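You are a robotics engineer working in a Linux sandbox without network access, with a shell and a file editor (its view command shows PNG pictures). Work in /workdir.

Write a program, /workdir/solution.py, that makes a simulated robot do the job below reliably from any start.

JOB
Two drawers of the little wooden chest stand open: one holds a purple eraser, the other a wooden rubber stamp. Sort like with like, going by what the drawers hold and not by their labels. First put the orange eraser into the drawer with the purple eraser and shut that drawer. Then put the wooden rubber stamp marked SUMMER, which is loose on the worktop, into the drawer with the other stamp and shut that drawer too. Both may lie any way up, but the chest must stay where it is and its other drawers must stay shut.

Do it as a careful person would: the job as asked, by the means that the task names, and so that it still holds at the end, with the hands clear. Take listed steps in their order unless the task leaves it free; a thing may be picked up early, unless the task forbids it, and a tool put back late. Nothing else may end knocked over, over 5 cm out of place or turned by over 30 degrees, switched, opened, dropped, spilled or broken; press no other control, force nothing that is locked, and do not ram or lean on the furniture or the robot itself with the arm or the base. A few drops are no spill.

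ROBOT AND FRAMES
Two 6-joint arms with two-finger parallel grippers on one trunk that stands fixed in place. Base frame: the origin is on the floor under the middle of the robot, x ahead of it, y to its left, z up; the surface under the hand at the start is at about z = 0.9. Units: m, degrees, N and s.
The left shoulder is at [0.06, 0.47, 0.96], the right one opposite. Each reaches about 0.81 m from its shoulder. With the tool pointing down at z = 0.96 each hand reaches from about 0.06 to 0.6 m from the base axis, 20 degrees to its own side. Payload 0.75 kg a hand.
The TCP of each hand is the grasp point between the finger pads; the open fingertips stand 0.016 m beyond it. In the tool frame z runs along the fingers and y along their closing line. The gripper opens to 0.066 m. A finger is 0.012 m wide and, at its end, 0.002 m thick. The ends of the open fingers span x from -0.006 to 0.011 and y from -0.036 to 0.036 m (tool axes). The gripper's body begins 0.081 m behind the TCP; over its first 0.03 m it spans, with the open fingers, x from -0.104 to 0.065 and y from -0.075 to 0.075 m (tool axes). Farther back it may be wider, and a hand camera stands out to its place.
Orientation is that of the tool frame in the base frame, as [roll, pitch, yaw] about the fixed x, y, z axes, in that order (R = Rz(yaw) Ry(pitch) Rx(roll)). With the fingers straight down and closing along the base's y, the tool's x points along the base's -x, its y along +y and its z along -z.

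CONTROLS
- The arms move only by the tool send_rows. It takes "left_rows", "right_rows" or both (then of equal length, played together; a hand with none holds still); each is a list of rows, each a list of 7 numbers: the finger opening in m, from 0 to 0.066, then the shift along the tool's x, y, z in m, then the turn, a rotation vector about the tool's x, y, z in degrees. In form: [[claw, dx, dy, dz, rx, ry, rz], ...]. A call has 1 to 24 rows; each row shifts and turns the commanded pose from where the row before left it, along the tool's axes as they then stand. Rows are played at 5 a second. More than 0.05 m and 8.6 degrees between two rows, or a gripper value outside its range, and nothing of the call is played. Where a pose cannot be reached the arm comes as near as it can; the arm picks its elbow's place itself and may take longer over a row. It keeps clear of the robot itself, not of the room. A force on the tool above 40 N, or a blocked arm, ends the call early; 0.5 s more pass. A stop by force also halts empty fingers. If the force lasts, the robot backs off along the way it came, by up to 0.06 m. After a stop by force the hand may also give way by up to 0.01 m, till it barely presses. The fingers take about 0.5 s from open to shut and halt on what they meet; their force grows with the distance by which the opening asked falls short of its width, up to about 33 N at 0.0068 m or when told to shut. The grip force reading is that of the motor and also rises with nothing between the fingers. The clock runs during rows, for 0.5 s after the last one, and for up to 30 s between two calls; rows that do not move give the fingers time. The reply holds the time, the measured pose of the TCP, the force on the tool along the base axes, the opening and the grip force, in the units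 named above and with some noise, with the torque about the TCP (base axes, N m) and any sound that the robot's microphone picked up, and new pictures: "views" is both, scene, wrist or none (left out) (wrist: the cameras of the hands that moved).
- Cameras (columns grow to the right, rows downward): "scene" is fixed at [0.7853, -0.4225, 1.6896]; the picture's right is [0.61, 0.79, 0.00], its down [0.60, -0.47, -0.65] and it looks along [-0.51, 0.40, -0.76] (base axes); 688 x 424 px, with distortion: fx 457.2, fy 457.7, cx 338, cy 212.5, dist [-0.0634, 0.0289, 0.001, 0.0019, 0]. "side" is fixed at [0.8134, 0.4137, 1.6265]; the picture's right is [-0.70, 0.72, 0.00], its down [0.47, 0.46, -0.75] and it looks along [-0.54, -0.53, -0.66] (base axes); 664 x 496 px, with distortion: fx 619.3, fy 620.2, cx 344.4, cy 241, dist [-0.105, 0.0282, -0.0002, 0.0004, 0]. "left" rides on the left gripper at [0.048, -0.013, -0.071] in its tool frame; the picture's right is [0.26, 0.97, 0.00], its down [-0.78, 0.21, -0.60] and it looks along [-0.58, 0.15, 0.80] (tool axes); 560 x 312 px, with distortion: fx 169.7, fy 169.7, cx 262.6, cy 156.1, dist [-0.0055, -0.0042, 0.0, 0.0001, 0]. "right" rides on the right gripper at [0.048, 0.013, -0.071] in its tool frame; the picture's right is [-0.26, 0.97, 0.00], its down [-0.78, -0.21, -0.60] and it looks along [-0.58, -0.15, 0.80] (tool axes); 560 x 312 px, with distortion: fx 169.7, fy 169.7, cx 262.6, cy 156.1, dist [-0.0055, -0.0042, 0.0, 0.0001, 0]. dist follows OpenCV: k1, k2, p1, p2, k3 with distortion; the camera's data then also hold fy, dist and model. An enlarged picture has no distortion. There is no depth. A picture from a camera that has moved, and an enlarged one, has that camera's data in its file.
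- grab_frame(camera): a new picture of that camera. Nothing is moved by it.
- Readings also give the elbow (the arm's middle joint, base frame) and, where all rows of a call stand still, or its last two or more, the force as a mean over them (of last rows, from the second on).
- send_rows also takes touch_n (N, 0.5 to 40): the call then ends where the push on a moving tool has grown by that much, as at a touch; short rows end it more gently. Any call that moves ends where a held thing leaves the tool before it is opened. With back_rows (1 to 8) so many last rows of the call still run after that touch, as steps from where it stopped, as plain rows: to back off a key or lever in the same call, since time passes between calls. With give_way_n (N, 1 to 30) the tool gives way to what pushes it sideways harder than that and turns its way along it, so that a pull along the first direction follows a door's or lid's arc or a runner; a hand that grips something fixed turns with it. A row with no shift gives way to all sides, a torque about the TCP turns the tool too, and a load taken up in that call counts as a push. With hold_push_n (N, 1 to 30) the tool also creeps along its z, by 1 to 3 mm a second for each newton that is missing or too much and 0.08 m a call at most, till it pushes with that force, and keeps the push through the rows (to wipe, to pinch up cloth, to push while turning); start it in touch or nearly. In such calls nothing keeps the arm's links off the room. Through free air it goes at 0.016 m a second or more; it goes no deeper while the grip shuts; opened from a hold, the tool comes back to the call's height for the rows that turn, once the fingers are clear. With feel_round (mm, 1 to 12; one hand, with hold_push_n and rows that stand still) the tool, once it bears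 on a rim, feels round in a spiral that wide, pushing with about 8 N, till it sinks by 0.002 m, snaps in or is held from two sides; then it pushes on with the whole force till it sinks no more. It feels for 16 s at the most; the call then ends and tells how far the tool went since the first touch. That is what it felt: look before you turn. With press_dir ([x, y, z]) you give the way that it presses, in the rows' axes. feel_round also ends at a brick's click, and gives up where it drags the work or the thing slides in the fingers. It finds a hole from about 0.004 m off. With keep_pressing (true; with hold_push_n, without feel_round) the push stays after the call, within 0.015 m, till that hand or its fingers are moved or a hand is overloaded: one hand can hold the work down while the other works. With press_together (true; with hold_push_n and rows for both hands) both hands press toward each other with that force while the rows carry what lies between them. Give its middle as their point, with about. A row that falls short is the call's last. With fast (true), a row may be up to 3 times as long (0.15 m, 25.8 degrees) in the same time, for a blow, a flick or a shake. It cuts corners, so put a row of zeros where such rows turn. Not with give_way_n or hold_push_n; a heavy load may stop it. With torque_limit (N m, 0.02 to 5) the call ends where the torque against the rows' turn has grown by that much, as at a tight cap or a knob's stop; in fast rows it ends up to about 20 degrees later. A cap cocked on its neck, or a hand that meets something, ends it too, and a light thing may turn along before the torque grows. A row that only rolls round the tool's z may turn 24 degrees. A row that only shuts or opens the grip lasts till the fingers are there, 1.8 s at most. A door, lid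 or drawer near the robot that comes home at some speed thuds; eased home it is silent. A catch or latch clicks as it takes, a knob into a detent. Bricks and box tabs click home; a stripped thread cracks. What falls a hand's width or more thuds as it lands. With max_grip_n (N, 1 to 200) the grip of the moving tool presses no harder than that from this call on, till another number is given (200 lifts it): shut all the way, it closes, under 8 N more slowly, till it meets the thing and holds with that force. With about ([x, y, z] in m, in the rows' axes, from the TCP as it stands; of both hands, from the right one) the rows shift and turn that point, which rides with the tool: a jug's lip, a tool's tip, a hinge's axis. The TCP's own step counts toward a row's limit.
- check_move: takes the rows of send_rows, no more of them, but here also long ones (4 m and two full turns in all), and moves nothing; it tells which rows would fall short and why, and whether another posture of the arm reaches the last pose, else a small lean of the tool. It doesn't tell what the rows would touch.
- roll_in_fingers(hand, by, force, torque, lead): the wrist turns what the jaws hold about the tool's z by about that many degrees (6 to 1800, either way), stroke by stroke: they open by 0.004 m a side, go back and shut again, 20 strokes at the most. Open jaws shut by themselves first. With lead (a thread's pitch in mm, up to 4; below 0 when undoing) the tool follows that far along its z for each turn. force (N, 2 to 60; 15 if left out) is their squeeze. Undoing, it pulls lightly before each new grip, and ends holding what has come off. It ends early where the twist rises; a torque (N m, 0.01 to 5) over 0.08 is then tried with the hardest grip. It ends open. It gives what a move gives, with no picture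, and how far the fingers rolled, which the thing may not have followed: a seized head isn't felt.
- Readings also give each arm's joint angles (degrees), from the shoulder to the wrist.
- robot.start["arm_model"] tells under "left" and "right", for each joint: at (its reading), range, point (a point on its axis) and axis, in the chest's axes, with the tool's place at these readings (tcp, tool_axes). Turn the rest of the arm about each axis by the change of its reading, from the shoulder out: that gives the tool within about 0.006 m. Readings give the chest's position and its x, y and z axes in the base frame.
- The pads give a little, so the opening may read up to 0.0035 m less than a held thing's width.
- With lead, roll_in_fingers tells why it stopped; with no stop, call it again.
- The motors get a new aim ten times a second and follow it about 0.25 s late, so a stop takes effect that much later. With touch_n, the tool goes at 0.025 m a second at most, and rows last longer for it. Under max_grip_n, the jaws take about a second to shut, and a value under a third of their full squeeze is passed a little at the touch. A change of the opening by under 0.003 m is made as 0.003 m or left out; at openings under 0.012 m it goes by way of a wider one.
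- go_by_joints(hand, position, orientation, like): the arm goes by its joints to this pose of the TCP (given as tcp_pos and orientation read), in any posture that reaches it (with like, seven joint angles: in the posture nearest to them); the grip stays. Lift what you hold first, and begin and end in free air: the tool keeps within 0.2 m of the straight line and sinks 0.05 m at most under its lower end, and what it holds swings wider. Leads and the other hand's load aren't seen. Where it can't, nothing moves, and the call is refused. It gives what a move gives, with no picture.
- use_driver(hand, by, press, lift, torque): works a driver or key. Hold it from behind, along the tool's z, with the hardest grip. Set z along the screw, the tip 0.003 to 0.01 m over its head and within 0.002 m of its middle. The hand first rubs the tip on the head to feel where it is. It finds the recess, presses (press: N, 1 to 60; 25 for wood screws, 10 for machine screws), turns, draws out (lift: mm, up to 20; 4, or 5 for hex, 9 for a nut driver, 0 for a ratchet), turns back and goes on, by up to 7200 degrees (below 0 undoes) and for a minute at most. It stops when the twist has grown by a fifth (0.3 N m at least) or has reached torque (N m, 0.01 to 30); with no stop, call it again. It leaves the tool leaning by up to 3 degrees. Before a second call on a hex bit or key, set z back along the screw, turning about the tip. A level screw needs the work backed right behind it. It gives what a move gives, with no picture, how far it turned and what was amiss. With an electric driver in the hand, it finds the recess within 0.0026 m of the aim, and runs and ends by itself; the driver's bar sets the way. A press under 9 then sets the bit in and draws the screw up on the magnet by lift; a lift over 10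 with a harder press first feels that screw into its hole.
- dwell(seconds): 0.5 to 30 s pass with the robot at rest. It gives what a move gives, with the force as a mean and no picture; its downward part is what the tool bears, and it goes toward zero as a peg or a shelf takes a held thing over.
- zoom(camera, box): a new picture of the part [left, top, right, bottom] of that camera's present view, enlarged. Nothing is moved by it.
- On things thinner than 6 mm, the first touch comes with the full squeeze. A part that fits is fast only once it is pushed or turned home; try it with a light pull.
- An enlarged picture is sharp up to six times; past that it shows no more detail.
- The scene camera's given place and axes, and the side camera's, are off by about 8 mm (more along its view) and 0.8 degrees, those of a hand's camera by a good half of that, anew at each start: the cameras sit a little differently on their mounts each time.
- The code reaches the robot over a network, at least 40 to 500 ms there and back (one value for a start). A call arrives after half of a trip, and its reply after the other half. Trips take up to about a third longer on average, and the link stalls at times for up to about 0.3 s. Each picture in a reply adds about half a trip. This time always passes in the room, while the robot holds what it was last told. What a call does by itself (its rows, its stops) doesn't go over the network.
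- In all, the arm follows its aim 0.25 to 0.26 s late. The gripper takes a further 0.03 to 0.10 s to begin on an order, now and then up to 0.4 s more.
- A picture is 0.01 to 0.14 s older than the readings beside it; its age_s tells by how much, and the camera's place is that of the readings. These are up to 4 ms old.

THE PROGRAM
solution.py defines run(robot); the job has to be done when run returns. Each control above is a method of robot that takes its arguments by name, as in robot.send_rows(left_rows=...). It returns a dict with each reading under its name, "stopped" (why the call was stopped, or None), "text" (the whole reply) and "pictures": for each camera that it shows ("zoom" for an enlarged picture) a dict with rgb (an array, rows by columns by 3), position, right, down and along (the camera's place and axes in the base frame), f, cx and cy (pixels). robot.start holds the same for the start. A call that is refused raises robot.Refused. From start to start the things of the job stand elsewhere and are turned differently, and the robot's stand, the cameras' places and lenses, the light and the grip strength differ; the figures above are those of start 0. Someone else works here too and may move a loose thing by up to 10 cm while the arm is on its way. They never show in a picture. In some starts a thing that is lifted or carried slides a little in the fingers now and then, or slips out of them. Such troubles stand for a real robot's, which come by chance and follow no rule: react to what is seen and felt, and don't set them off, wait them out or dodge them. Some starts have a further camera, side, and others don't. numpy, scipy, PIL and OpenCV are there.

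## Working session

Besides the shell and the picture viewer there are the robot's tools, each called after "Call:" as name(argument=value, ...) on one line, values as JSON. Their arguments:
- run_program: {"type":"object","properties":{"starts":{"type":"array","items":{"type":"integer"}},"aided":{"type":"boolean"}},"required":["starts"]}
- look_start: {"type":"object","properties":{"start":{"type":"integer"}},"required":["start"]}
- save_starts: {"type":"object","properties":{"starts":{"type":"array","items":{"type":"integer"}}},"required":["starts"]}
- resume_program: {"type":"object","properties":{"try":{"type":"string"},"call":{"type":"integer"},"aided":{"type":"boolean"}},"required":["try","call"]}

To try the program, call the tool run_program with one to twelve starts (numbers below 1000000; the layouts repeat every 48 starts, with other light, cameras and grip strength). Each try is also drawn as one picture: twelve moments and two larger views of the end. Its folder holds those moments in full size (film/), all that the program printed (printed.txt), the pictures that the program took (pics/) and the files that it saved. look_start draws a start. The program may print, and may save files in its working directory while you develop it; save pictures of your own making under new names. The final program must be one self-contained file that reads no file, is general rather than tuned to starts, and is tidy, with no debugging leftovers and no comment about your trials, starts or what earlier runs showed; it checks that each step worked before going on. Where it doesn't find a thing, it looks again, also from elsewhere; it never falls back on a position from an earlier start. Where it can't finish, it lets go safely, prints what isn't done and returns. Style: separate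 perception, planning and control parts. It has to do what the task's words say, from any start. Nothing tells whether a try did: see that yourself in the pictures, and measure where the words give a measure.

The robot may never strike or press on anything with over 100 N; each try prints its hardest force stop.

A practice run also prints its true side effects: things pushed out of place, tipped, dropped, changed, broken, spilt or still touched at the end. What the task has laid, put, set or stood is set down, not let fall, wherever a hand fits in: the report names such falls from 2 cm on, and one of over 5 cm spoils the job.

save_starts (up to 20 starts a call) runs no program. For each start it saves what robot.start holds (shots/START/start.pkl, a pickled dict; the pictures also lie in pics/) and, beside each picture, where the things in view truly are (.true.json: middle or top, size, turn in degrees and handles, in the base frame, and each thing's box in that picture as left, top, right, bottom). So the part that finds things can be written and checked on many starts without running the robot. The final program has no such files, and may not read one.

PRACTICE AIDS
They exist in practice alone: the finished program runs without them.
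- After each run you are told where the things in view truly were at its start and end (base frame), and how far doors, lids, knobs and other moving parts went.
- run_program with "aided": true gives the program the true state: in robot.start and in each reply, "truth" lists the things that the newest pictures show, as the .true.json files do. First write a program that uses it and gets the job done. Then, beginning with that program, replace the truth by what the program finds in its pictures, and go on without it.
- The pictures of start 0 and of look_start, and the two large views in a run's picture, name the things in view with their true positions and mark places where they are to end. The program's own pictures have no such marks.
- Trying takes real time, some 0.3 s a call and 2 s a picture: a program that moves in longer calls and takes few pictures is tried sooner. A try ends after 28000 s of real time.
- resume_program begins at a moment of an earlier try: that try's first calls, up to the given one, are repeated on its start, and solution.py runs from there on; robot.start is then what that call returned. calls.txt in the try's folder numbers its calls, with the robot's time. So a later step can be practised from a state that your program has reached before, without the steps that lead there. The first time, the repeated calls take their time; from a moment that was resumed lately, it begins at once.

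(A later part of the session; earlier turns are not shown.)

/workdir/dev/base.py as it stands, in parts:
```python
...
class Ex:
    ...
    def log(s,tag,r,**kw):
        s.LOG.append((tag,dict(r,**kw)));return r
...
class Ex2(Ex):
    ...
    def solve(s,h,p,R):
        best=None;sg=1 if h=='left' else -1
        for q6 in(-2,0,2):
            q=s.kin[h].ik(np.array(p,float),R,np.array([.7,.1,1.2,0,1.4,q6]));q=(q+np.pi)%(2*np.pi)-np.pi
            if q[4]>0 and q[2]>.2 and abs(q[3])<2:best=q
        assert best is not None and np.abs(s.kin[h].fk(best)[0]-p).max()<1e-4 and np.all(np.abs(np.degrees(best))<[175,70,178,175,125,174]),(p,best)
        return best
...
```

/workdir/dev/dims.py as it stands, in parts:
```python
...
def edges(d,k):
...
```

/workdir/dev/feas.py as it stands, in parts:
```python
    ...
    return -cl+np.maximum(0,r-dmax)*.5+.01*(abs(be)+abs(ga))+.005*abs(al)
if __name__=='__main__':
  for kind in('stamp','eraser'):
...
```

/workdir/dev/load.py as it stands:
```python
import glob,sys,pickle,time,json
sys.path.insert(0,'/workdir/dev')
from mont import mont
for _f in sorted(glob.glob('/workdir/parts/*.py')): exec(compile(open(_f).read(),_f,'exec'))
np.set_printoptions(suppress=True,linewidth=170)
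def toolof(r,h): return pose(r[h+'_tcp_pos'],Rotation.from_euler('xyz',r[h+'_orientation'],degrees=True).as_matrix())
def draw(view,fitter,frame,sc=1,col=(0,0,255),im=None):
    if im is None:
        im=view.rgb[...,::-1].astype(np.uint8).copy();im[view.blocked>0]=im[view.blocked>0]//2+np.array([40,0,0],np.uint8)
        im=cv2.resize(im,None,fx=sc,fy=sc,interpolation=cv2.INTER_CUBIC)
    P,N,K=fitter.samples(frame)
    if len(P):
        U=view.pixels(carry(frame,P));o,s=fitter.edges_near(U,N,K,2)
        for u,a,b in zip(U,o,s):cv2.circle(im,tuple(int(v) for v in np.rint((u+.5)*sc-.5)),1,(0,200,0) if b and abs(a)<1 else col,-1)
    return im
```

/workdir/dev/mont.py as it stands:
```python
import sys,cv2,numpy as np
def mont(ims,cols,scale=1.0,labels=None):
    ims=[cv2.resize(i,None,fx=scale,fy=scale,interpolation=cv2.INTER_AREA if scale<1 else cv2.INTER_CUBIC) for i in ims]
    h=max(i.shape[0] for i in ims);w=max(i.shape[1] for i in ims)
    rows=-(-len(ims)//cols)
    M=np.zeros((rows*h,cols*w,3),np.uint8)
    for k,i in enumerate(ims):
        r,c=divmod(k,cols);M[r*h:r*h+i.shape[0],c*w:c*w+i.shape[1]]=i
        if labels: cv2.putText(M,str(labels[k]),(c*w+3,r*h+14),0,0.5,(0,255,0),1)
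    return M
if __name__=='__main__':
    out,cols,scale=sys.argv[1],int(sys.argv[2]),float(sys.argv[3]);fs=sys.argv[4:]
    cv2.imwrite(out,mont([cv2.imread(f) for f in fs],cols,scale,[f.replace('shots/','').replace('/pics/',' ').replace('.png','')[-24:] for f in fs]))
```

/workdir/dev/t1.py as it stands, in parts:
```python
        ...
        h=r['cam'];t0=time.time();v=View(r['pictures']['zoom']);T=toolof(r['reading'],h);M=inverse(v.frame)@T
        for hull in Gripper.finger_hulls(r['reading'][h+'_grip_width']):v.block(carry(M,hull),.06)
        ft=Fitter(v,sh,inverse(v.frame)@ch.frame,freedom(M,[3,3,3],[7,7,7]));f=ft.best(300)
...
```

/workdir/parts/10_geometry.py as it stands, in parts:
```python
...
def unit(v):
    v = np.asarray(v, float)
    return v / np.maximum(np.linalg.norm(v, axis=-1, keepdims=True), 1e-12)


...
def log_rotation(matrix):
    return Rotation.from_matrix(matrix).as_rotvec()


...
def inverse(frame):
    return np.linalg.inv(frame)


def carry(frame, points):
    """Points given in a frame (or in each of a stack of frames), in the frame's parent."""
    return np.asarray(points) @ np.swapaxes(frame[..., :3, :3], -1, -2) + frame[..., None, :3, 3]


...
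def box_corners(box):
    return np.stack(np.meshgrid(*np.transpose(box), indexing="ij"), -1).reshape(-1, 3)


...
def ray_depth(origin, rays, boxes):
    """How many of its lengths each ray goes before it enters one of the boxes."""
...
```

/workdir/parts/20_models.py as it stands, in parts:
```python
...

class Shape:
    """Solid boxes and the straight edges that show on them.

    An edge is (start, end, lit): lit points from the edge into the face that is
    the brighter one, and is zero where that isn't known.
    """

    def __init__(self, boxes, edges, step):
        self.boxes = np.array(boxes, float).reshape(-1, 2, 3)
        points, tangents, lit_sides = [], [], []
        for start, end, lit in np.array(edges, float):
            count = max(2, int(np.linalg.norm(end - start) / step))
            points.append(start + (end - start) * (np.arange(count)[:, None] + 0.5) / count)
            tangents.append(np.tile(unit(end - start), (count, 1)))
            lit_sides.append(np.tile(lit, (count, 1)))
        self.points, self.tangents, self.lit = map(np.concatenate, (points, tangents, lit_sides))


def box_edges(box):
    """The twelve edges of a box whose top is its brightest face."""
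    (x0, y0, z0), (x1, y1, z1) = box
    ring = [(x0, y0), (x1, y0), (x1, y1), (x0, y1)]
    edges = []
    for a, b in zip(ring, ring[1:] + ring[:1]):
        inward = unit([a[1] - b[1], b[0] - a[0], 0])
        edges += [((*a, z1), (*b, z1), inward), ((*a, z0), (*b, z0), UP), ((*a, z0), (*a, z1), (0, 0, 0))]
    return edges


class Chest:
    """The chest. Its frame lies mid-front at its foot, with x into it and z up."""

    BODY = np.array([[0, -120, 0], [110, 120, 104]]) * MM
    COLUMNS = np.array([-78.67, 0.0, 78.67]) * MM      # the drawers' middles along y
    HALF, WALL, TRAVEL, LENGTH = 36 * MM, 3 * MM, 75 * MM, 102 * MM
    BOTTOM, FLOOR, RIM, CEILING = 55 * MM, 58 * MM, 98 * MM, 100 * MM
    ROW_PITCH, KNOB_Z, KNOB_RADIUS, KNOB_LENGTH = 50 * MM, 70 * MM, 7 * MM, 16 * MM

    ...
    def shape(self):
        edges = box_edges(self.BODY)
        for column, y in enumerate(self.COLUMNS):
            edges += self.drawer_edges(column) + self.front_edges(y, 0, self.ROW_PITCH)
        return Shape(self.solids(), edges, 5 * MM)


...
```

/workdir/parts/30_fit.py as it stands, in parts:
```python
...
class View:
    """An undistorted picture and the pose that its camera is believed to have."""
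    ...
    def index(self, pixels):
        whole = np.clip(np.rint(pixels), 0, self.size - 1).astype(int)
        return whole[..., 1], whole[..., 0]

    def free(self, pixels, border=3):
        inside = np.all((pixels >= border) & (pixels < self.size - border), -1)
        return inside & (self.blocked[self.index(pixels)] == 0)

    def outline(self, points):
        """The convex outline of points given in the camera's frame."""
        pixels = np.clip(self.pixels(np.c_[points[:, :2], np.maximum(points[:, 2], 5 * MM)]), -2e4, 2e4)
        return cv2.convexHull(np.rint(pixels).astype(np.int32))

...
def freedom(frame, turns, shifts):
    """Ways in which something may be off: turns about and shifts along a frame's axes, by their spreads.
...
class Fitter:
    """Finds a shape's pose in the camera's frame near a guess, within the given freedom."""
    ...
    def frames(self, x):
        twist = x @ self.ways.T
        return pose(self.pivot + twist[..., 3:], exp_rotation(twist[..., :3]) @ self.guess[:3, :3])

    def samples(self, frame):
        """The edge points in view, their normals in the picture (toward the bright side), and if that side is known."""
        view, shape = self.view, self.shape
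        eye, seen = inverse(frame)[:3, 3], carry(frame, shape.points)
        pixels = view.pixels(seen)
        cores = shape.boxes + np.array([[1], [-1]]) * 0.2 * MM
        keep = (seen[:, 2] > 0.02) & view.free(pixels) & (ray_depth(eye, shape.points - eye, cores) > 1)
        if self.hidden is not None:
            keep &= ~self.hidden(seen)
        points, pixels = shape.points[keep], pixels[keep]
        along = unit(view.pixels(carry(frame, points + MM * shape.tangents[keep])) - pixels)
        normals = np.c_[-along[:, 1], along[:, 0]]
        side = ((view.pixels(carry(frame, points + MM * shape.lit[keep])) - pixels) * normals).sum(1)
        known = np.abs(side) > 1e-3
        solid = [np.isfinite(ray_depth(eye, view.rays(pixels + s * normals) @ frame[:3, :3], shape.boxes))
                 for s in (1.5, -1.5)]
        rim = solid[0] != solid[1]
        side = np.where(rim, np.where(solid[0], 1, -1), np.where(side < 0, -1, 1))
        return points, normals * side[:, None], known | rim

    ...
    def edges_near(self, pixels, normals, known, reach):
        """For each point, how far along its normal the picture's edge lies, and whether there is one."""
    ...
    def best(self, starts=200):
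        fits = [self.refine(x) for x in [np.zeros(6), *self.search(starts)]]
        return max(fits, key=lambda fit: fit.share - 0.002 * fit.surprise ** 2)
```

Call:
run_program(starts=[49,50,61,70,78,88], aided=true)

```text
start 49: the program ran to its end; ended at 50 s after 22 calls; force stops 0; side effects: none; picture: runs/008_start49/film.png
truly, at the start (base frame, m): eraser middle [0.448, -0.165, 0.906], turned -20.0 degrees; inside of the tags drawer top [0.521, -0.129, 0.958], turned -90.0 degrees; tags drawer middle [0.518, -0.129, 0.97], slid to 0.075 (shut 0.0, open 0.075); summer stamp middle [0.406, 0.243, 0.913], turned 16.0 degrees; inside of the gems drawer top [0.521, -0.05, 0.958], turned -90.0 degrees; gems drawer middle [0.518, -0.05, 0.97], slid to 0.075 (shut 0.0, open 0.075); eraser middle [0.54, -0.128, 0.964], turned -90.0 degrees; school stamp middle [0.54, -0.05, 0.971], turned -90.0 degrees; foam square middle [0.533, 0.281, 0.901], turned -90.0 degrees; foam square middle [0.533, 0.268, 0.901], turned -90.0 degrees; foam square middle [0.545, 0.281, 0.901], turned -90.0 degrees; foam square middle [0.545, 0.268, 0.901], turned -90.0 degrees; trim chest middle [0.6, -0.05, 0.952], turned -90.0 degrees; foam square middle [0.545, 0.256, 0.901], turned -90.0 degrees; foam square middle [0.558, 0.268, 0.901], turned -90.0 degrees; spares drawer middle [0.593, -0.05, 0.92], slid to 0.0 (shut 0.0, open 0.075)
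truly, at the end (base frame, m): eraser middle [0.448, -0.165, 0.906], turned -20.0 degrees; inside of the tags drawer top [0.521, -0.129, 0.958], turned -90.0 degrees; tags drawer middle [0.518, -0.129, 0.97], slid to 0.075 (shut 0.0, open 0.075); summer stamp middle [0.406, 0.243, 0.913], turned 16.0 degrees; inside of the gems drawer top [0.521, -0.05, 0.958], turned -90.0 degrees; gems drawer middle [0.518, -0.05, 0.97], slid to 0.075 (shut 0.0, open 0.075); foam square middle [0.533, 0.281, 0.901], turned -90.0 degrees; foam square middle [0.533, 0.268, 0.901], turned -90.0 degrees; foam square middle [0.545, 0.281, 0.901], turned -90.0 degrees; foam square middle [0.545, 0.268, 0.901], turned -90.0 degrees; foam square middle [0.545, 0.256, 0.901], turned -90.0 degrees; foam square middle [0.558, 0.268, 0.901], turned -90.0 degrees; foam square middle [0.545, 0.244, 0.901], turned -90.0 degrees; foam square middle [0.558, 0.256, 0.901], turned -90.0 degrees; foam square middle [0.57, 0.268, 0.901], turned -90.0 degrees; foam square middle [0.545, 0.231, 0.901], turned -90.0 degrees
truly, parts that move: tags drawer slides from 0 (shut) to 75 (open) mm: 75 at the start, 75 to 75 on the way, 75 at the end; gems drawer slides from 0 (shut) to 75 (open) mm: 75 at the start, 75 to 75 on the way, 75 at the end; spares drawer slides from 0 (shut) to 75 (open) mm: 0 at the start, 0 to 0 on the way, 0 at the end; buttons drawer slides from 0 (shut) to 75 (open) mm: 0 at the start, 0 to 0 on the way, 0 at the end; studs drawer slides from 0 (shut) to 75 (open) mm: 0 at the start, 0 to 0 on the way, 0 at the end; scraps drawer slides from 0 (shut) to 75 (open) mm: 0 at the start, 0 to 0 on the way, 0 at the end; top middle drawer unit drawer slides from 0 (shut) to 475 (open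) mm: 0 at the start, 0 to 0 on the way, 0 at the end

start 50: the program ran to its end; ended at 44 s after 22 calls; force stops 0; side effects: none; picture: runs/008_start50/film.png
truly, at the start (base frame, m): eraser middle [0.389, -0.231, 0.906], turned -40.0 degrees; inside of the tags drawer top [0.521, -0.079, 0.958], turned -90.0 degrees; tags drawer middle [0.518, -0.079, 0.97], slid to 0.075 (shut 0.0, open 0.075); summer stamp middle [0.349, 0.214, 0.913], turned -122.0 degrees; inside of the gems drawer top [0.521, 0.0, 0.958], turned -90.0 degrees; gems drawer middle [0.518, 0.0, 0.97], slid to 0.075 (shut 0.0, open 0.075); foam square middle [0.533, 0.343, 0.901], turned -90.0 degrees; foam square middle [0.533, 0.331, 0.901], turned -90.0 degrees; foam square middle [0.545, 0.343, 0.901], turned -90.0 degrees; foam square middle [0.533, 0.319, 0.901], turned -90.0 degrees; foam square middle [0.545, 0.331, 0.901], turned -90.0 degrees; foam square middle [0.558, 0.343, 0.901], turned -90.0 degrees; foam square middle [0.545, 0.319, 0.901], turned -90.0 degrees; foam square middle [0.558, 0.331, 0.901], turned -90.0 degrees; foam square middle [0.57, 0.356, 0.901], turned -90.0 degrees; foam square middle [0.545, 0.306, 0.901], turned -90.0 degrees
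truly, at the end (base frame, m): eraser middle [0.389, -0.231, 0.906], turned -40.0 degrees; inside of the tags drawer top [0.521, -0.079, 0.958], turned -90.0 degrees; tags drawer middle [0.518, -0.079, 0.97], slid to 0.075 (shut 0.0, open 0.075); summer stamp middle [0.349, 0.214, 0.913], turned -122.0 degrees; inside of the gems drawer top [0.521, 0.0, 0.958], turned -90.0 degrees; gems drawer middle [0.518, 0.0, 0.97], slid to 0.075 (shut 0.0, open 0.075); foam square middle [0.533, 0.343, 0.901], turned -90.0 degrees; foam square middle [0.533, 0.331, 0.901], turned -90.0 degrees; foam square middle [0.545, 0.343, 0.901], turned -90.0 degrees; foam square middle [0.533, 0.319, 0.901], turned -90.0 degrees; foam square middle [0.545, 0.331, 0.901], turned -90.0 degrees; foam square middle [0.545, 0.319, 0.901], turned -90.0 degrees; foam square middle [0.558, 0.343, 0.901], turned -90.0 degrees; foam square middle [0.558, 0.331, 0.901], turned -90.0 degrees; foam square middle [0.545, 0.306, 0.901], turned -90.0 degrees; foam square middle [0.57, 0.356, 0.901], turned -90.0 degrees
truly, parts that move: tags drawer slides from 0 (shut) to 75 (open) mm: 75 at the start, 75 to 75 on the way, 75 at the end; gems drawer slides from 0 (shut) to 75 (open) mm: 75 at the start, 75 to 75 on the way, 75 at the end; scraps drawer slides from 0 (shut) to 75 (open) mm: 0 at the start, 0 to 0 on the way, 0 at the end

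start 61: the program ran to its end; ended at 41 s after 22 calls; force stops 0; side effects: none; picture: runs/008_start61/film.png
truly, at the start (base frame, m): eraser middle [0.344, -0.252, 0.906], turned 96.0 degrees; inside of the tags drawer top [0.521, -0.129, 0.958], turned -90.0 degrees; tags drawer middle [0.518, -0.129, 0.97], slid to 0.075 (shut 0.0, open 0.075); summer stamp middle [0.405, 0.153, 0.913], turned 139.0 degrees; inside of the gems drawer top [0.521, -0.05, 0.958], turned -90.0 degrees; gems drawer middle [0.518, -0.05, 0.97], slid to 0.075 (shut 0.0, open 0.075); eraser middle [0.54, -0.128, 0.964], turned -90.0 degrees; school stamp middle [0.54, -0.05, 0.971], turned -90.0 degrees; foam square middle [0.533, 0.281, 0.901], turned -90.0 degrees; foam square middle [0.533, 0.268, 0.901], turned -90.0 degrees; foam square middle [0.545, 0.268, 0.901], turned -90.0 degrees; foam square middle [0.545, 0.256, 0.901], turned -90.0 degrees; foam square middle [0.545, 0.244, 0.901], turned -90.0 degrees; trim chest middle [0.6, -0.05, 0.952], turned -90.0 degrees; foam square middle [0.558, 0.256, 0.901], turned -90.0 degrees; foam square middle [0.545, 0.231, 0.901], turned -90.0 degrees
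truly, at the end (base frame, m): eraser middle [0.344, -0.252, 0.906], turned 96.0 degrees; inside of the tags drawer top [0.521, -0.129, 0.958], turned -90.0 degrees; tags drawer middle [0.518, -0.129, 0.97], slid to 0.075 (shut 0.0, open 0.075); summer stamp middle [0.405, 0.153, 0.913], turned 139.0 degrees; inside of the gems drawer top [0.521, -0.05, 0.958], turned -90.0 degrees; gems drawer middle [0.518, -0.05, 0.97], slid to 0.075 (shut 0.0, open 0.075); foam square middle [0.533, 0.281, 0.901], turned -90.0 degrees; foam square middle [0.533, 0.268, 0.901], turned -90.0 degrees; foam square middle [0.545, 0.268, 0.901], turned -90.0 degrees; foam square middle [0.545, 0.256, 0.901], turned -90.0 degrees; foam square middle [0.558, 0.268, 0.901], turned -90.0 degrees; foam square middle [0.545, 0.244, 0.901], turned -90.0 degrees; foam square middle [0.558, 0.256, 0.901], turned -90.0 degrees; foam square middle [0.57, 0.268, 0.901], turned -90.0 degrees; foam square middle [0.545, 0.231, 0.901], turned -90.0 degrees; foam square middle [0.558, 0.244, 0.901], turned -90.0 degrees
truly, parts that move: tags drawer slides from 0 (shut) to 75 (open) mm: 75 at the start, 75 to 75 on the way, 75 at the end; gems drawer slides from 0 (shut) to 75 (open) mm: 75 at the start, 75 to 75 on the way, 75 at the end; buttons drawer slides from 0 (shut) to 75 (open) mm: 0 at the start, 0 to 0 on the way, 0 at the end; studs drawer slides from 0 (shut) to 75 (open) mm: 0 at the start, 0 to 0 on the way, 0 at the end

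start 70: the program ran to its end; ended at 52 s after 22 calls; force stops 0; side effects: none; picture: runs/008_start70/film.png
truly, at the start (base frame, m): eraser middle [0.414, -0.197, 0.906], turned -14.0 degrees; inside of the tags drawer top [0.521, -0.129, 0.958], turned -90.0 degrees; tags drawer middle [0.518, -0.129, 0.97], slid to 0.075 (shut 0.0, open 0.075); summer stamp middle [0.312, 0.156, 0.913], turned -1.0 degrees; inside of the gems drawer top [0.521, -0.05, 0.958], turned -90.0 degrees; gems drawer middle [0.518, -0.05, 0.97], slid to 0.075 (shut 0.0, open 0.075); eraser middle [0.54, -0.128, 0.964], turned -90.0 degrees; school stamp middle [0.54, -0.05, 0.971], turned -90.0 degrees; foam square middle [0.533, 0.306, 0.901], turned -90.0 degrees; foam square middle [0.533, 0.293, 0.901], turned -90.0 degrees; foam square middle [0.545, 0.306, 0.901], turned -90.0 degrees; foam square middle [0.533, 0.281, 0.901], turned -90.0 degrees; foam square middle [0.545, 0.293, 0.901], turned -90.0 degrees; foam square middle [0.558, 0.306, 0.901], turned -90.0 degrees; foam square middle [0.533, 0.268, 0.901], turned -90.0 degrees; foam square middle [0.545, 0.281, 0.901], turned -90.0 degrees
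truly, at the end (base frame, m): eraser middle [0.414, -0.197, 0.906], turned -14.0 degrees; inside of the tags drawer top [0.521, -0.129, 0.958], turned -90.0 degrees; tags drawer middle [0.518, -0.129, 0.97], slid to 0.075 (shut 0.0, open 0.075); summer stamp middle [0.312, 0.156, 0.913], turned -1.0 degrees; inside of the gems drawer top [0.521, -0.05, 0.958], turned -90.0 degrees; gems drawer middle [0.518, -0.05, 0.97], slid to 0.075 (shut 0.0, open 0.075); foam square middle [0.533, 0.306, 0.901], turned -90.0 degrees; foam square middle [0.533, 0.293, 0.901], turned -90.0 degrees; foam square middle [0.545, 0.306, 0.901], turned -90.0 degrees; foam square middle [0.533, 0.281, 0.901], turned -90.0 degrees; foam square middle [0.545, 0.293, 0.901], turned -90.0 degrees; foam square middle [0.533, 0.268, 0.901], turned -90.0 degrees; foam square middle [0.558, 0.306, 0.901], turned -90.0 degrees; foam square middle [0.545, 0.281, 0.901], turned -90.0 degrees; foam square middle [0.558, 0.293, 0.901], turned -90.0 degrees; foam square middle [0.545, 0.268, 0.901], turned -90.0 degrees
truly, parts that move: tags drawer slides from 0 (shut) to 75 (open) mm: 75 at the start, 75 to 75 on the way, 75 at the end; gems drawer slides from 0 (shut) to 75 (open) mm: 75 at the start, 75 to 75 on the way, 75 at the end; spares drawer slides from 0 (shut) to 75 (open) mm: 0 at the start, 0 to 0 on the way, 0 at the end; buttons drawer slides from 0 (shut) to 75 (open) mm: 0 at the start, 0 to 0 on the way, 0 at the end; studs drawer slides from 0 (shut) to 75 (open) mm: 0 at the start, 0 to 0 on the way, 0 at the end; scraps drawer slides from 0 (shut) to 75 (open) mm: 0 at the start, 0 to 0 on the way, 0 at the end

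start 78: the program ran to its end; ended at 53 s after 22 calls; force stops 0; side effects: none; picture: runs/008_start78/film.png
truly, at the start (base frame, m): eraser middle [0.387, -0.254, 0.906], turned -100.0 degrees; inside of the tags drawer top [0.521, -0.029, 0.958], turned -90.0 degrees; tags drawer middle [0.518, -0.029, 0.97], slid to 0.075 (shut 0.0, open 0.075); summer stamp middle [0.349, 0.289, 0.913], turned 106.0 degrees; inside of the gems drawer top [0.521, 0.05, 0.958], turned -90.0 degrees; gems drawer middle [0.518, 0.05, 0.97], slid to 0.075 (shut 0.0, open 0.075); school stamp middle [0.54, 0.05, 0.971], turned -90.0 degrees; eraser middle [0.54, -0.028, 0.964], turned -90.0 degrees; buttons drawer middle [0.593, 0.129, 0.97], slid to 0.0 (shut 0.0, open 0.075); studs drawer middle [0.593, 0.129, 0.92], slid to 0.0 (shut 0.0, open 0.075); trim chest middle [0.6, 0.05, 0.952], turned -90.0 degrees; spares drawer middle [0.593, 0.05, 0.92], slid to 0.0 (shut 0.0, open 0.075); foam square middle [0.558, 0.306, 0.901], turned -90.0 degrees; foam square middle [0.545, 0.331, 0.901], turned -90.0 degrees; foam square middle [0.57, 0.294, 0.901], turned -90.0 degrees
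truly, at the end (base frame, m): eraser middle [0.387, -0.254, 0.906], turned -100.0 degrees; tags drawer middle [0.518, -0.029, 0.97], slid to 0.075 (shut 0.0, open 0.075); summer stamp middle [0.349, 0.289, 0.913], turned 106.0 degrees; inside of the gems drawer top [0.521, 0.05, 0.958], turned -90.0 degrees; gems drawer middle [0.518, 0.05, 0.97], slid to 0.075 (shut 0.0, open 0.075); foam square middle [0.533, 0.406, 0.901], turned -90.0 degrees; foam square middle [0.533, 0.393, 0.901], turned -90.0 degrees; foam square middle [0.533, 0.381, 0.901], turned -90.0 degrees; foam square middle [0.533, 0.368, 0.901], turned -90.0 degrees; foam square middle [0.545, 0.406, 0.901], turned -90.0 degrees; foam square middle [0.545, 0.393, 0.901], turned -90.0 degrees; foam square middle [0.545, 0.381, 0.901], turned -90.0 degrees; foam square middle [0.545, 0.368, 0.901], turned -90.0 degrees; foam square middle [0.558, 0.406, 0.901], turned -90.0 degrees; foam square middle [0.545, 0.356, 0.901], turned -90.0 degrees; foam square middle [0.558, 0.393, 0.901], turned -90.0 degrees
truly, parts that move: tags drawer slides from 0 (shut) to 75 (open) mm: 75 at the start, 75 to 75 on the way, 75 at the end; gems drawer slides from 0 (shut) to 75 (open) mm: 75 at the start, 75 to 75 on the way, 75 at the end; buttons drawer slides from 0 (shut) to 75 (open) mm: 0 at the start, 0 to 0 on the way, 0 at the end; studs drawer slides from 0 (shut) to 75 (open) mm: 0 at the start, 0 to 0 on the way, 0 at the end; spares drawer slides from 0 (shut) to 75 (open) mm: 0 at the start, 0 to 0 on the way, 0 at the end

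start 88: the program ran to its end; ended at 46 s after 22 calls; force stops 0; side effects: none; picture: runs/008_start88/film.png
truly, at the start (base frame, m): eraser middle [0.323, -0.318, 0.906], turned -88.0 degrees; inside of the tags drawer top [0.521, -0.129, 0.958], turned -90.0 degrees; tags drawer middle [0.518, -0.129, 0.97], slid to 0.075 (shut 0.0, open 0.075); summer stamp middle [0.434, 0.24, 0.913], turned 177.0 degrees; inside of the gems drawer top [0.521, -0.05, 0.958], turned -90.0 degrees; gems drawer middle [0.518, -0.05, 0.97], slid to 0.075 (shut 0.0, open 0.075); eraser middle [0.54, -0.128, 0.964], turned -90.0 degrees; school stamp middle [0.54, -0.05, 0.971], turned -90.0 degrees; foam square middle [0.533, 0.306, 0.901], turned -90.0 degrees; foam square middle [0.533, 0.293, 0.901], turned -90.0 degrees; foam square middle [0.545, 0.306, 0.901], turned -90.0 degrees; foam square middle [0.533, 0.281, 0.901], turned -90.0 degrees; foam square middle [0.545, 0.293, 0.901], turned -90.0 degrees; foam square middle [0.558, 0.306, 0.901], turned -90.0 degrees; foam square middle [0.533, 0.268, 0.901], turned -90.0 degrees; foam square middle [0.545, 0.281, 0.901], turned -90.0 degrees
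truly, at the end (base frame, m): eraser middle [0.323, -0.318, 0.906], turned -88.0 degrees; inside of the tags drawer top [0.521, -0.129, 0.958], turned -90.0 degrees; tags drawer middle [0.518, -0.129, 0.97], slid to 0.075 (shut 0.0, open 0.075); summer stamp middle [0.434, 0.24, 0.913], turned 177.0 degrees; inside of the gems drawer top [0.521, -0.05, 0.958], turned -90.0 degrees; gems drawer middle [0.518, -0.05, 0.97], slid to 0.075 (shut 0.0, open 0.075); foam square middle [0.533, 0.306, 0.901], turned -90.0 degrees; foam square middle [0.533, 0.293, 0.901], turned -90.0 degrees; foam square middle [0.545, 0.306, 0.901], turned -90.0 degrees; foam square middle [0.533, 0.281, 0.901], turned -90.0 degrees; foam square middle [0.545, 0.293, 0.901], turned -90.0 degrees; foam square middle [0.558, 0.306, 0.901], turned -90.0 degrees; foam square middle [0.533, 0.268, 0.901], turned -90.0 degrees; foam square middle [0.545, 0.281, 0.901], turned -90.0 degrees; foam square middle [0.558, 0.293, 0.901], turned -90.0 degrees; foam square middle [0.545, 0.268, 0.901], turned -90.0 degrees
truly, parts that move: tags drawer slides from 0 (shut) to 75 (open) mm: 75 at the start, 75 to 75 on the way, 75 at the end; gems drawer slides from 0 (shut) to 75 (open) mm: 75 at the start, 75 to 75 on the way, 75 at the end; spares drawer slides from 0 (shut) to 75 (open) mm: 0 at the start, 0 to 0 on the way, 0 at the end; buttons drawer slides from 0 (shut) to 75 (open) mm: 0 at the start, 0 to 0 on the way, 0 at the end; studs drawer slides from 0 (shut) to 75 (open) mm: 0 at the start, 0 to 0 on the way, 0 at the end
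```

```bash
cd /workdir
cat > dev/t2.py <<'E'
exec(open('/workdir/dev/load.py').read())
ims=[]
for s in(49,61,78):
    L=pickle.load(open(f'runs/008_start{s}/log.pkl','rb'));Z=[r for t,r in L if t=='zoom']
    for i in({49:(0,3,4,5,7,9),61:(6,8,9),78:(6,7,9)}[s]):
        im=Z[i]['pictures']['zoom']['rgb'][...,::-1]
        if im.shape[1]>600:im=im[54:366,64:624]
        ims.append(im)
cv2.imwrite('/tmp/m.png',mont(ims,3))
E
python3 dev/t2.py
```

```text
(no output)
```

View /tmp/m.png

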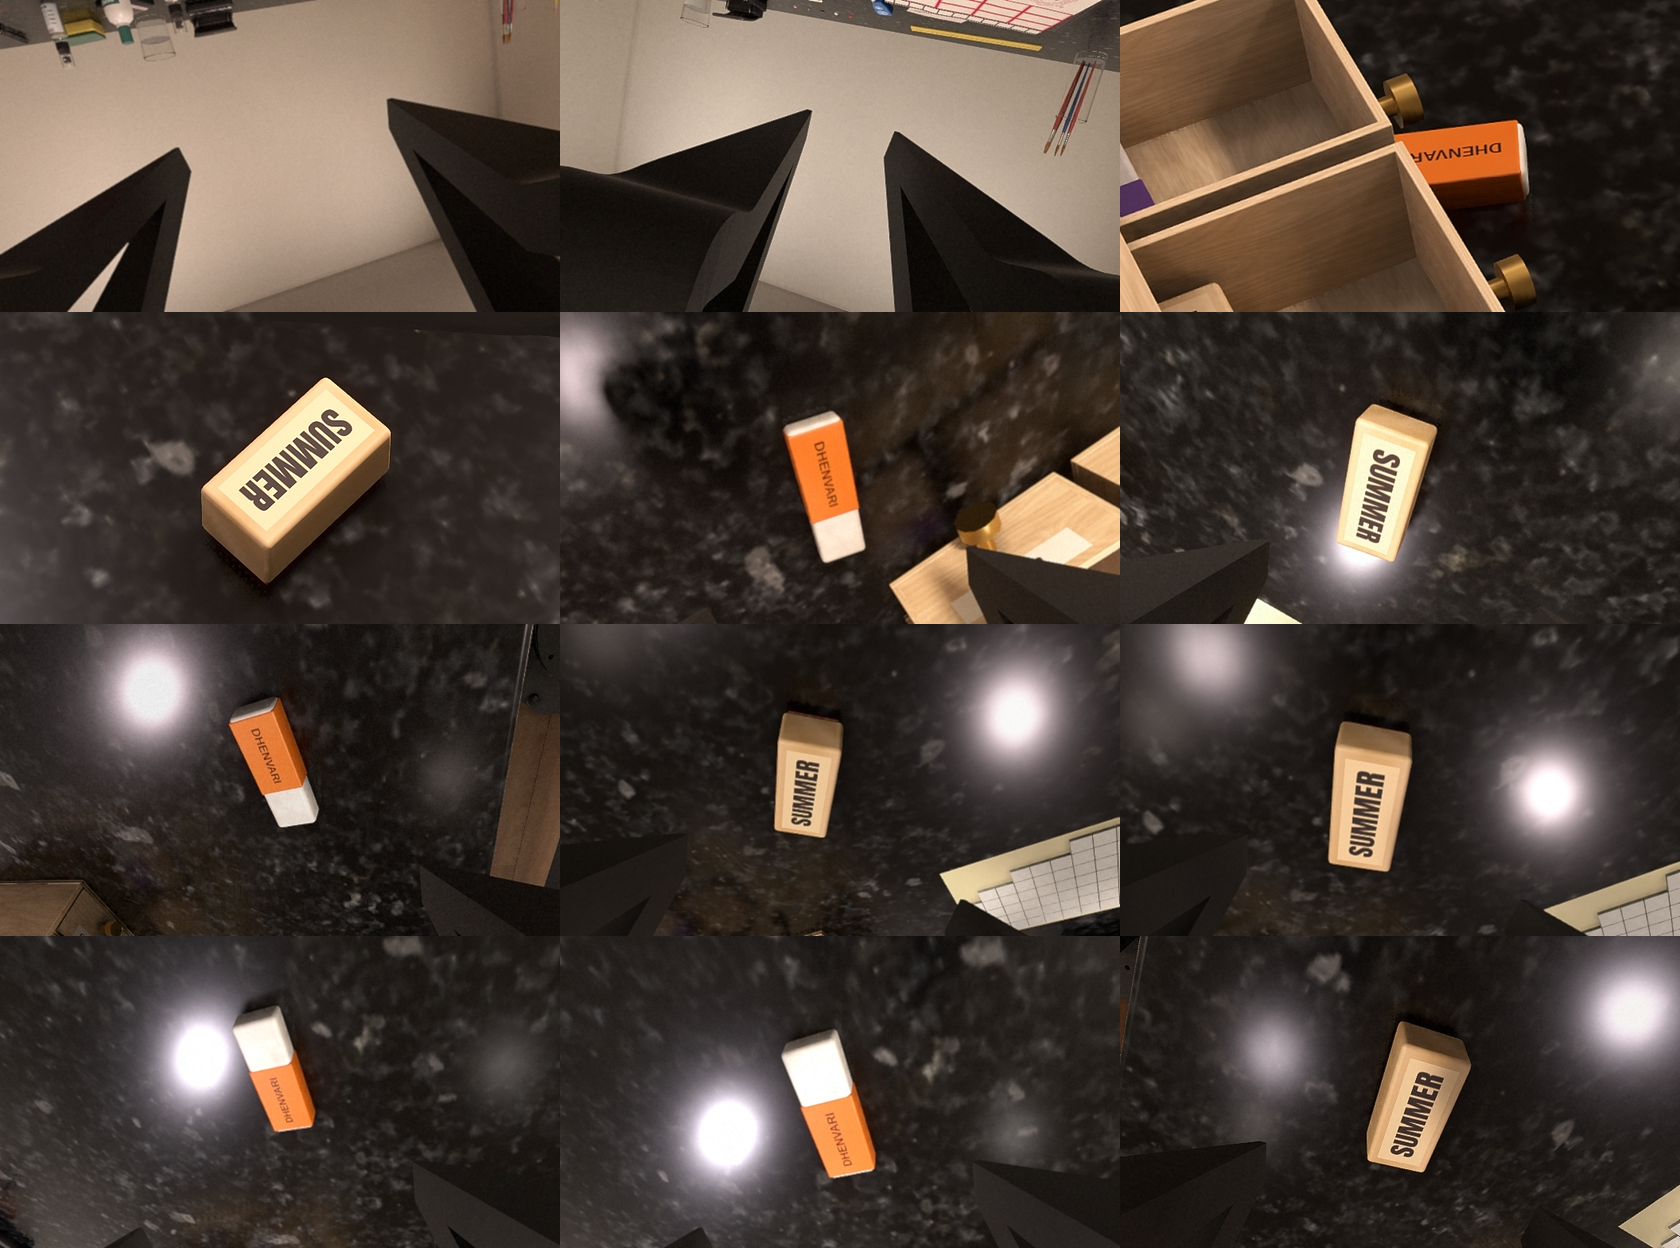

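```bash
cd /workdir && python3 - <<'E'
p='parts/20_models.py';s=open(p).read()
a=s.index('class Shape:');b=s.index('def box_edges')
s=s[:a]+'''class Shape:
    """Solid boxes and the straight edges that show on them.

    An edge is (start, end, lit) or (start, end, lit, radius). lit points from the edge into the
    brighter face, and is zero where that isn't known. A rounded edge is given by its axis, with lit
    pointing into the body; it shows only in the outline.
    """

    def __init__(self, boxes, edges, step):
        self.boxes = np.array(boxes, float).reshape(-1, 2, 3)
        rows = []
        for start, end, lit, *radius in edges:
            span = np.subtract(end, start)
            count = max(2, int(np.linalg.norm(span) / step))
            rows += [[*(start + span * (k + 0.5) / count), *unit(span), *unit(lit), sum(radius)] for k in range(count)]
        self.points, self.tangents, self.lit, self.radii = np.split(np.array(rows), [3, 6, 9], axis=1)

    def seen_from(self, eye):
        """The edge points that show from this place, with their tangents and lit sides."""
        outward = unit(np.cross(self.tangents, self.points - eye))
        outward *= -np.sign((outward * self.lit).sum(1, keepdims=True))
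        points = self.points + self.radii * outward
        lit = np.where(self.radii > 0, -outward, self.lit)
        cores = self.boxes + np.array([[1], [-1]]) * 0.2 * MM
        keep = (ray_depth(eye, points - eye, cores) > 1) & ((lit * self.lit).sum(1) >= 0.7 * (self.radii[:, 0] > 0))
        return points[keep], self.tangents[keep], lit[keep]


def rounded_edges(box, radius):
    """The twelve edges of a box with rounded edges."""
    core = np.asarray(box) + np.array([[1], [-1]]) * radius
    corners = box_corners(core)
    return [(a, b, np.sign(core.mean(0) - a) * (a == b), radius)
            for i, a in enumerate(corners) for b in corners[:i] if (a == b).sum() == 2]


'''+s[b:]
open(p,'w').write(s)
p='parts/30_fit.py';s=open(p).read()
a=s.index("        eye, seen = inverse(frame)[:3, 3]");b=s.index("        known = np.abs(side)")
s=s[:a]+'''        eye = inverse(frame)[:3, 3]
        points, tangents, lit = shape.seen_from(eye)
        seen = carry(frame, points)
        pixels = view.pixels(seen)
        keep = (seen[:, 2] > 0.02) & view.free(pixels)
        if self.hidden is not None:
            keep &= ~self.hidden(seen)
        points, pixels = points[keep], pixels[keep]
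        along = unit(view.pixels(carry(frame, points + MM * tangents[keep])) - pixels)
        normals = np.c_[-along[:, 1], along[:, 0]]
        side = ((view.pixels(carry(frame, points + MM * lit[keep])) - pixels) * normals).sum(1)
'''+s[b:]
open(p,'w').write(s)
E
cat > dev/calib.py <<'E'
exec(open('/workdir/dev/load.py').read())
from scipy.optimize import least_squares
def calib(items,make,d0,sd,iters=4):
    # items: list of (views, guess, ways); views: list of (view,arg). dims linearised through shape points
    d=np.array(d0,float);X=[None]*len(items)
    for it in range(iters):
        A=np.diag(1/np.array(sd)**2);b=A@(d0-d);sh=[]
        for k,(vs,g,w) in enumerate(items):
            fts=[Fitter(v,make(d,a),g,w) for v,a in vs]
            if X[k] is None:
                f=fts[0].best(300);X[k]=np.linalg.solve(fts[0].ways,np.r_[log_rotation(f.frame[:3,:3]@g[:3,:3].T),f.frame[:3,3]-g[:3,3]])
            x=X[k];fr=fts[0].frames(x);J=[];E=[];W=[]
            for ft,(v,a) in zip(fts,vs):
                P,N,K=ft.samples(fr);U=v.pixels(carry(fr,P));o,st=ft.edges_near(U,N,K,3 if it<2 else 2)
                eye=inverse(fr)[:3,3]
                def allp(dd):
                    s=make(dd,a);out=unit(np.cross(s.tangents,s.points-eye));out*=-np.sign((out*s.lit).sum(1,keepdims=True));return s.points+s.radii*out
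                P0=allp(d);idx=np.array([np.argmin(np.abs(P0-p).sum(1)) for p in P],int)
                cols=[((v.pixels(carry(ft.frames(x+1e-4*e),P))-U)*N).sum(1)/1e-4 for e in np.eye(6)]
                cols+=[((v.pixels(carry(fr,allp(d+1e-6*e)[idx]))-U)*N).sum(1)/1e-6 for e in np.eye(len(d))]
                J.append(np.array(cols).T);E.append(o);W.append(st/(1+(o/(1.5 if it<2 else .8))**2)**2)
            J,E,W=map(np.concatenate,(J,E,W));H=J.T@(J*W[:,None]);r=J.T@(W*E);H[:6,:6]+=np.eye(6);r[:6]-=x
            Hi=np.linalg.inv(H[:6,:6]);sh.append((Hi,H[:6,6:],r[:6],W.mean()))
            A+=H[6:,6:]-H[6:,:6]@Hi@H[:6,6:];b+=r[6:]-H[6:,:6]@Hi@r[:6]
        dd=np.linalg.solve(A,b);d+=dd
        for k,(Hi,Hx,r,_) in enumerate(sh):X[k]=X[k]+Hi@(r-Hx@dd)
    print('dims',np.round(d,3),'\n +-',np.round(np.sqrt(np.diag(np.linalg.inv(A))),3),'\n share',np.round([s[3] for s in sh],2))
    return d,[Fitter(vs[0][0],make(d,vs[0][1]),g,w).frames(x) for (vs,g,w),x in zip(items,X)]
def fing(d,g):
    x0,x1,t,a0,a1,yi,yo,dg=d;E=[]
    for s in(-1,1):
        p=lambda x,y,b:np.array([x,s*(g*500+dg+y),16-b])*MM
        E+=[(p(x1,t,0),p(x1+a1*40.5,t+yo*40.5,40.5),(0,s,0)),(p(x0,0,0),p(x0-a0*50.5,yi*50.5,50.5),(-1,0,0)),(p(x0,0,0),p(x1,0,0),(0,-s,0)),(p(x1,0,0),p(x1,t,0),(1,0,0))]
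    return Shape([],E,1.*MM)
if __name__=='__main__':
    items=[];Ms=[]
    for s in(49,50,61,70,78,88):
        L=pickle.load(open(f'runs/008_start{s}/log.pkl','rb'));Z=[r for t,r in L if t=='zoom' and r['what']=='fing']
        for i in(0,2):
            vs=[(View(r['pictures']['zoom']),r['reading'][r['cam']+'_grip_width']) for r in Z[i:i+2]]
            M=inverse(vs[0][0].frame)@toolof(Z[i]['reading'],Z[i]['cam']);items.append((vs,M,freedom(np.eye(4),[.5]*3,[5]*3)))
    d,F=calib(items,fing,[-2,8.6,2,.39,.22,.09,.49,0],[1,1,.5,.05,.05,.03,.05,1],8)
    for (vs,M,w),f in zip(items,F):print(np.round(inverse(M)[:3,3]*1000,1),np.round((inverse(f)-inverse(M))[:3,3]*1000,1),np.round(log_rotation(f[:3,:3].T@M[:3,:3])/DEG,2))
    cv2.imwrite('/tmp/m.png',mont([draw(v,Fitter(v,fing(d,a),M,w),f) for (vs,M,w),f in list(zip(items,F))[:2] for v,a in vs],2))
E
python3 dev/calib.py
```

```text
dims [-1.606  8.165  1.643  0.355  0.199  0.097  0.445 -0.035] 
 +- [0.637 0.637 0.077 0.004 0.003 0.001 0.004 0.026] 
 share [0.93 0.39 0.9  0.91 0.92 0.34 0.89 0.43 0.94 0.3  0.92 0.94]
[ 49.8  12.  -71.3] [ 5.6  3.  -4.1] [ 0.22  0.29 -0.24]
[ 48.9 -13.1 -72.2] [-0.8 -3.7 13.8] [ 0.27  0.1  -0.89]
[ 49.5  12.1 -71. ] [-1.9  3.   3.9] [ 0.1  -0.16  0.38]
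[ 49.  -13.5 -72.2] [ 2.9 -1.3 -0. ] [-0.69 -0.31 -0.23]
[ 49.7  12.  -71.2] [ 5.8  2.3 -0. ] [0.45 0.18 0.69]
[ 48.9 -13.5 -72.4] [-2.2 -0.3  9. ] [-0.6  -0.31 -1.47]
[ 49.8  11.6 -71.2] [-2.3 -1.4  9.1] [0.33 0.01 0.27]
[ 48.9 -13.4 -72.4] [-5.6  2.3 17.1] [-0.44  0.1  -0.56]
[ 50.   12.1 -71.1] [ 1.4  2.5 -1. ] [0.   0.45 0.21]
[ 48.8 -13.3 -72.3] [-4.8 -2.1 10.4] [ 0.34  0.27 -0.57]
[ 49.5  12.1 -71.1] [ 1.7  3.7 -0.9] [-0.08 -0.04  0.41]
[ 48.8 -13.2 -72.2] [ 1.1 -2.8  5. ] [-0.18  0.24 -0.16]
```

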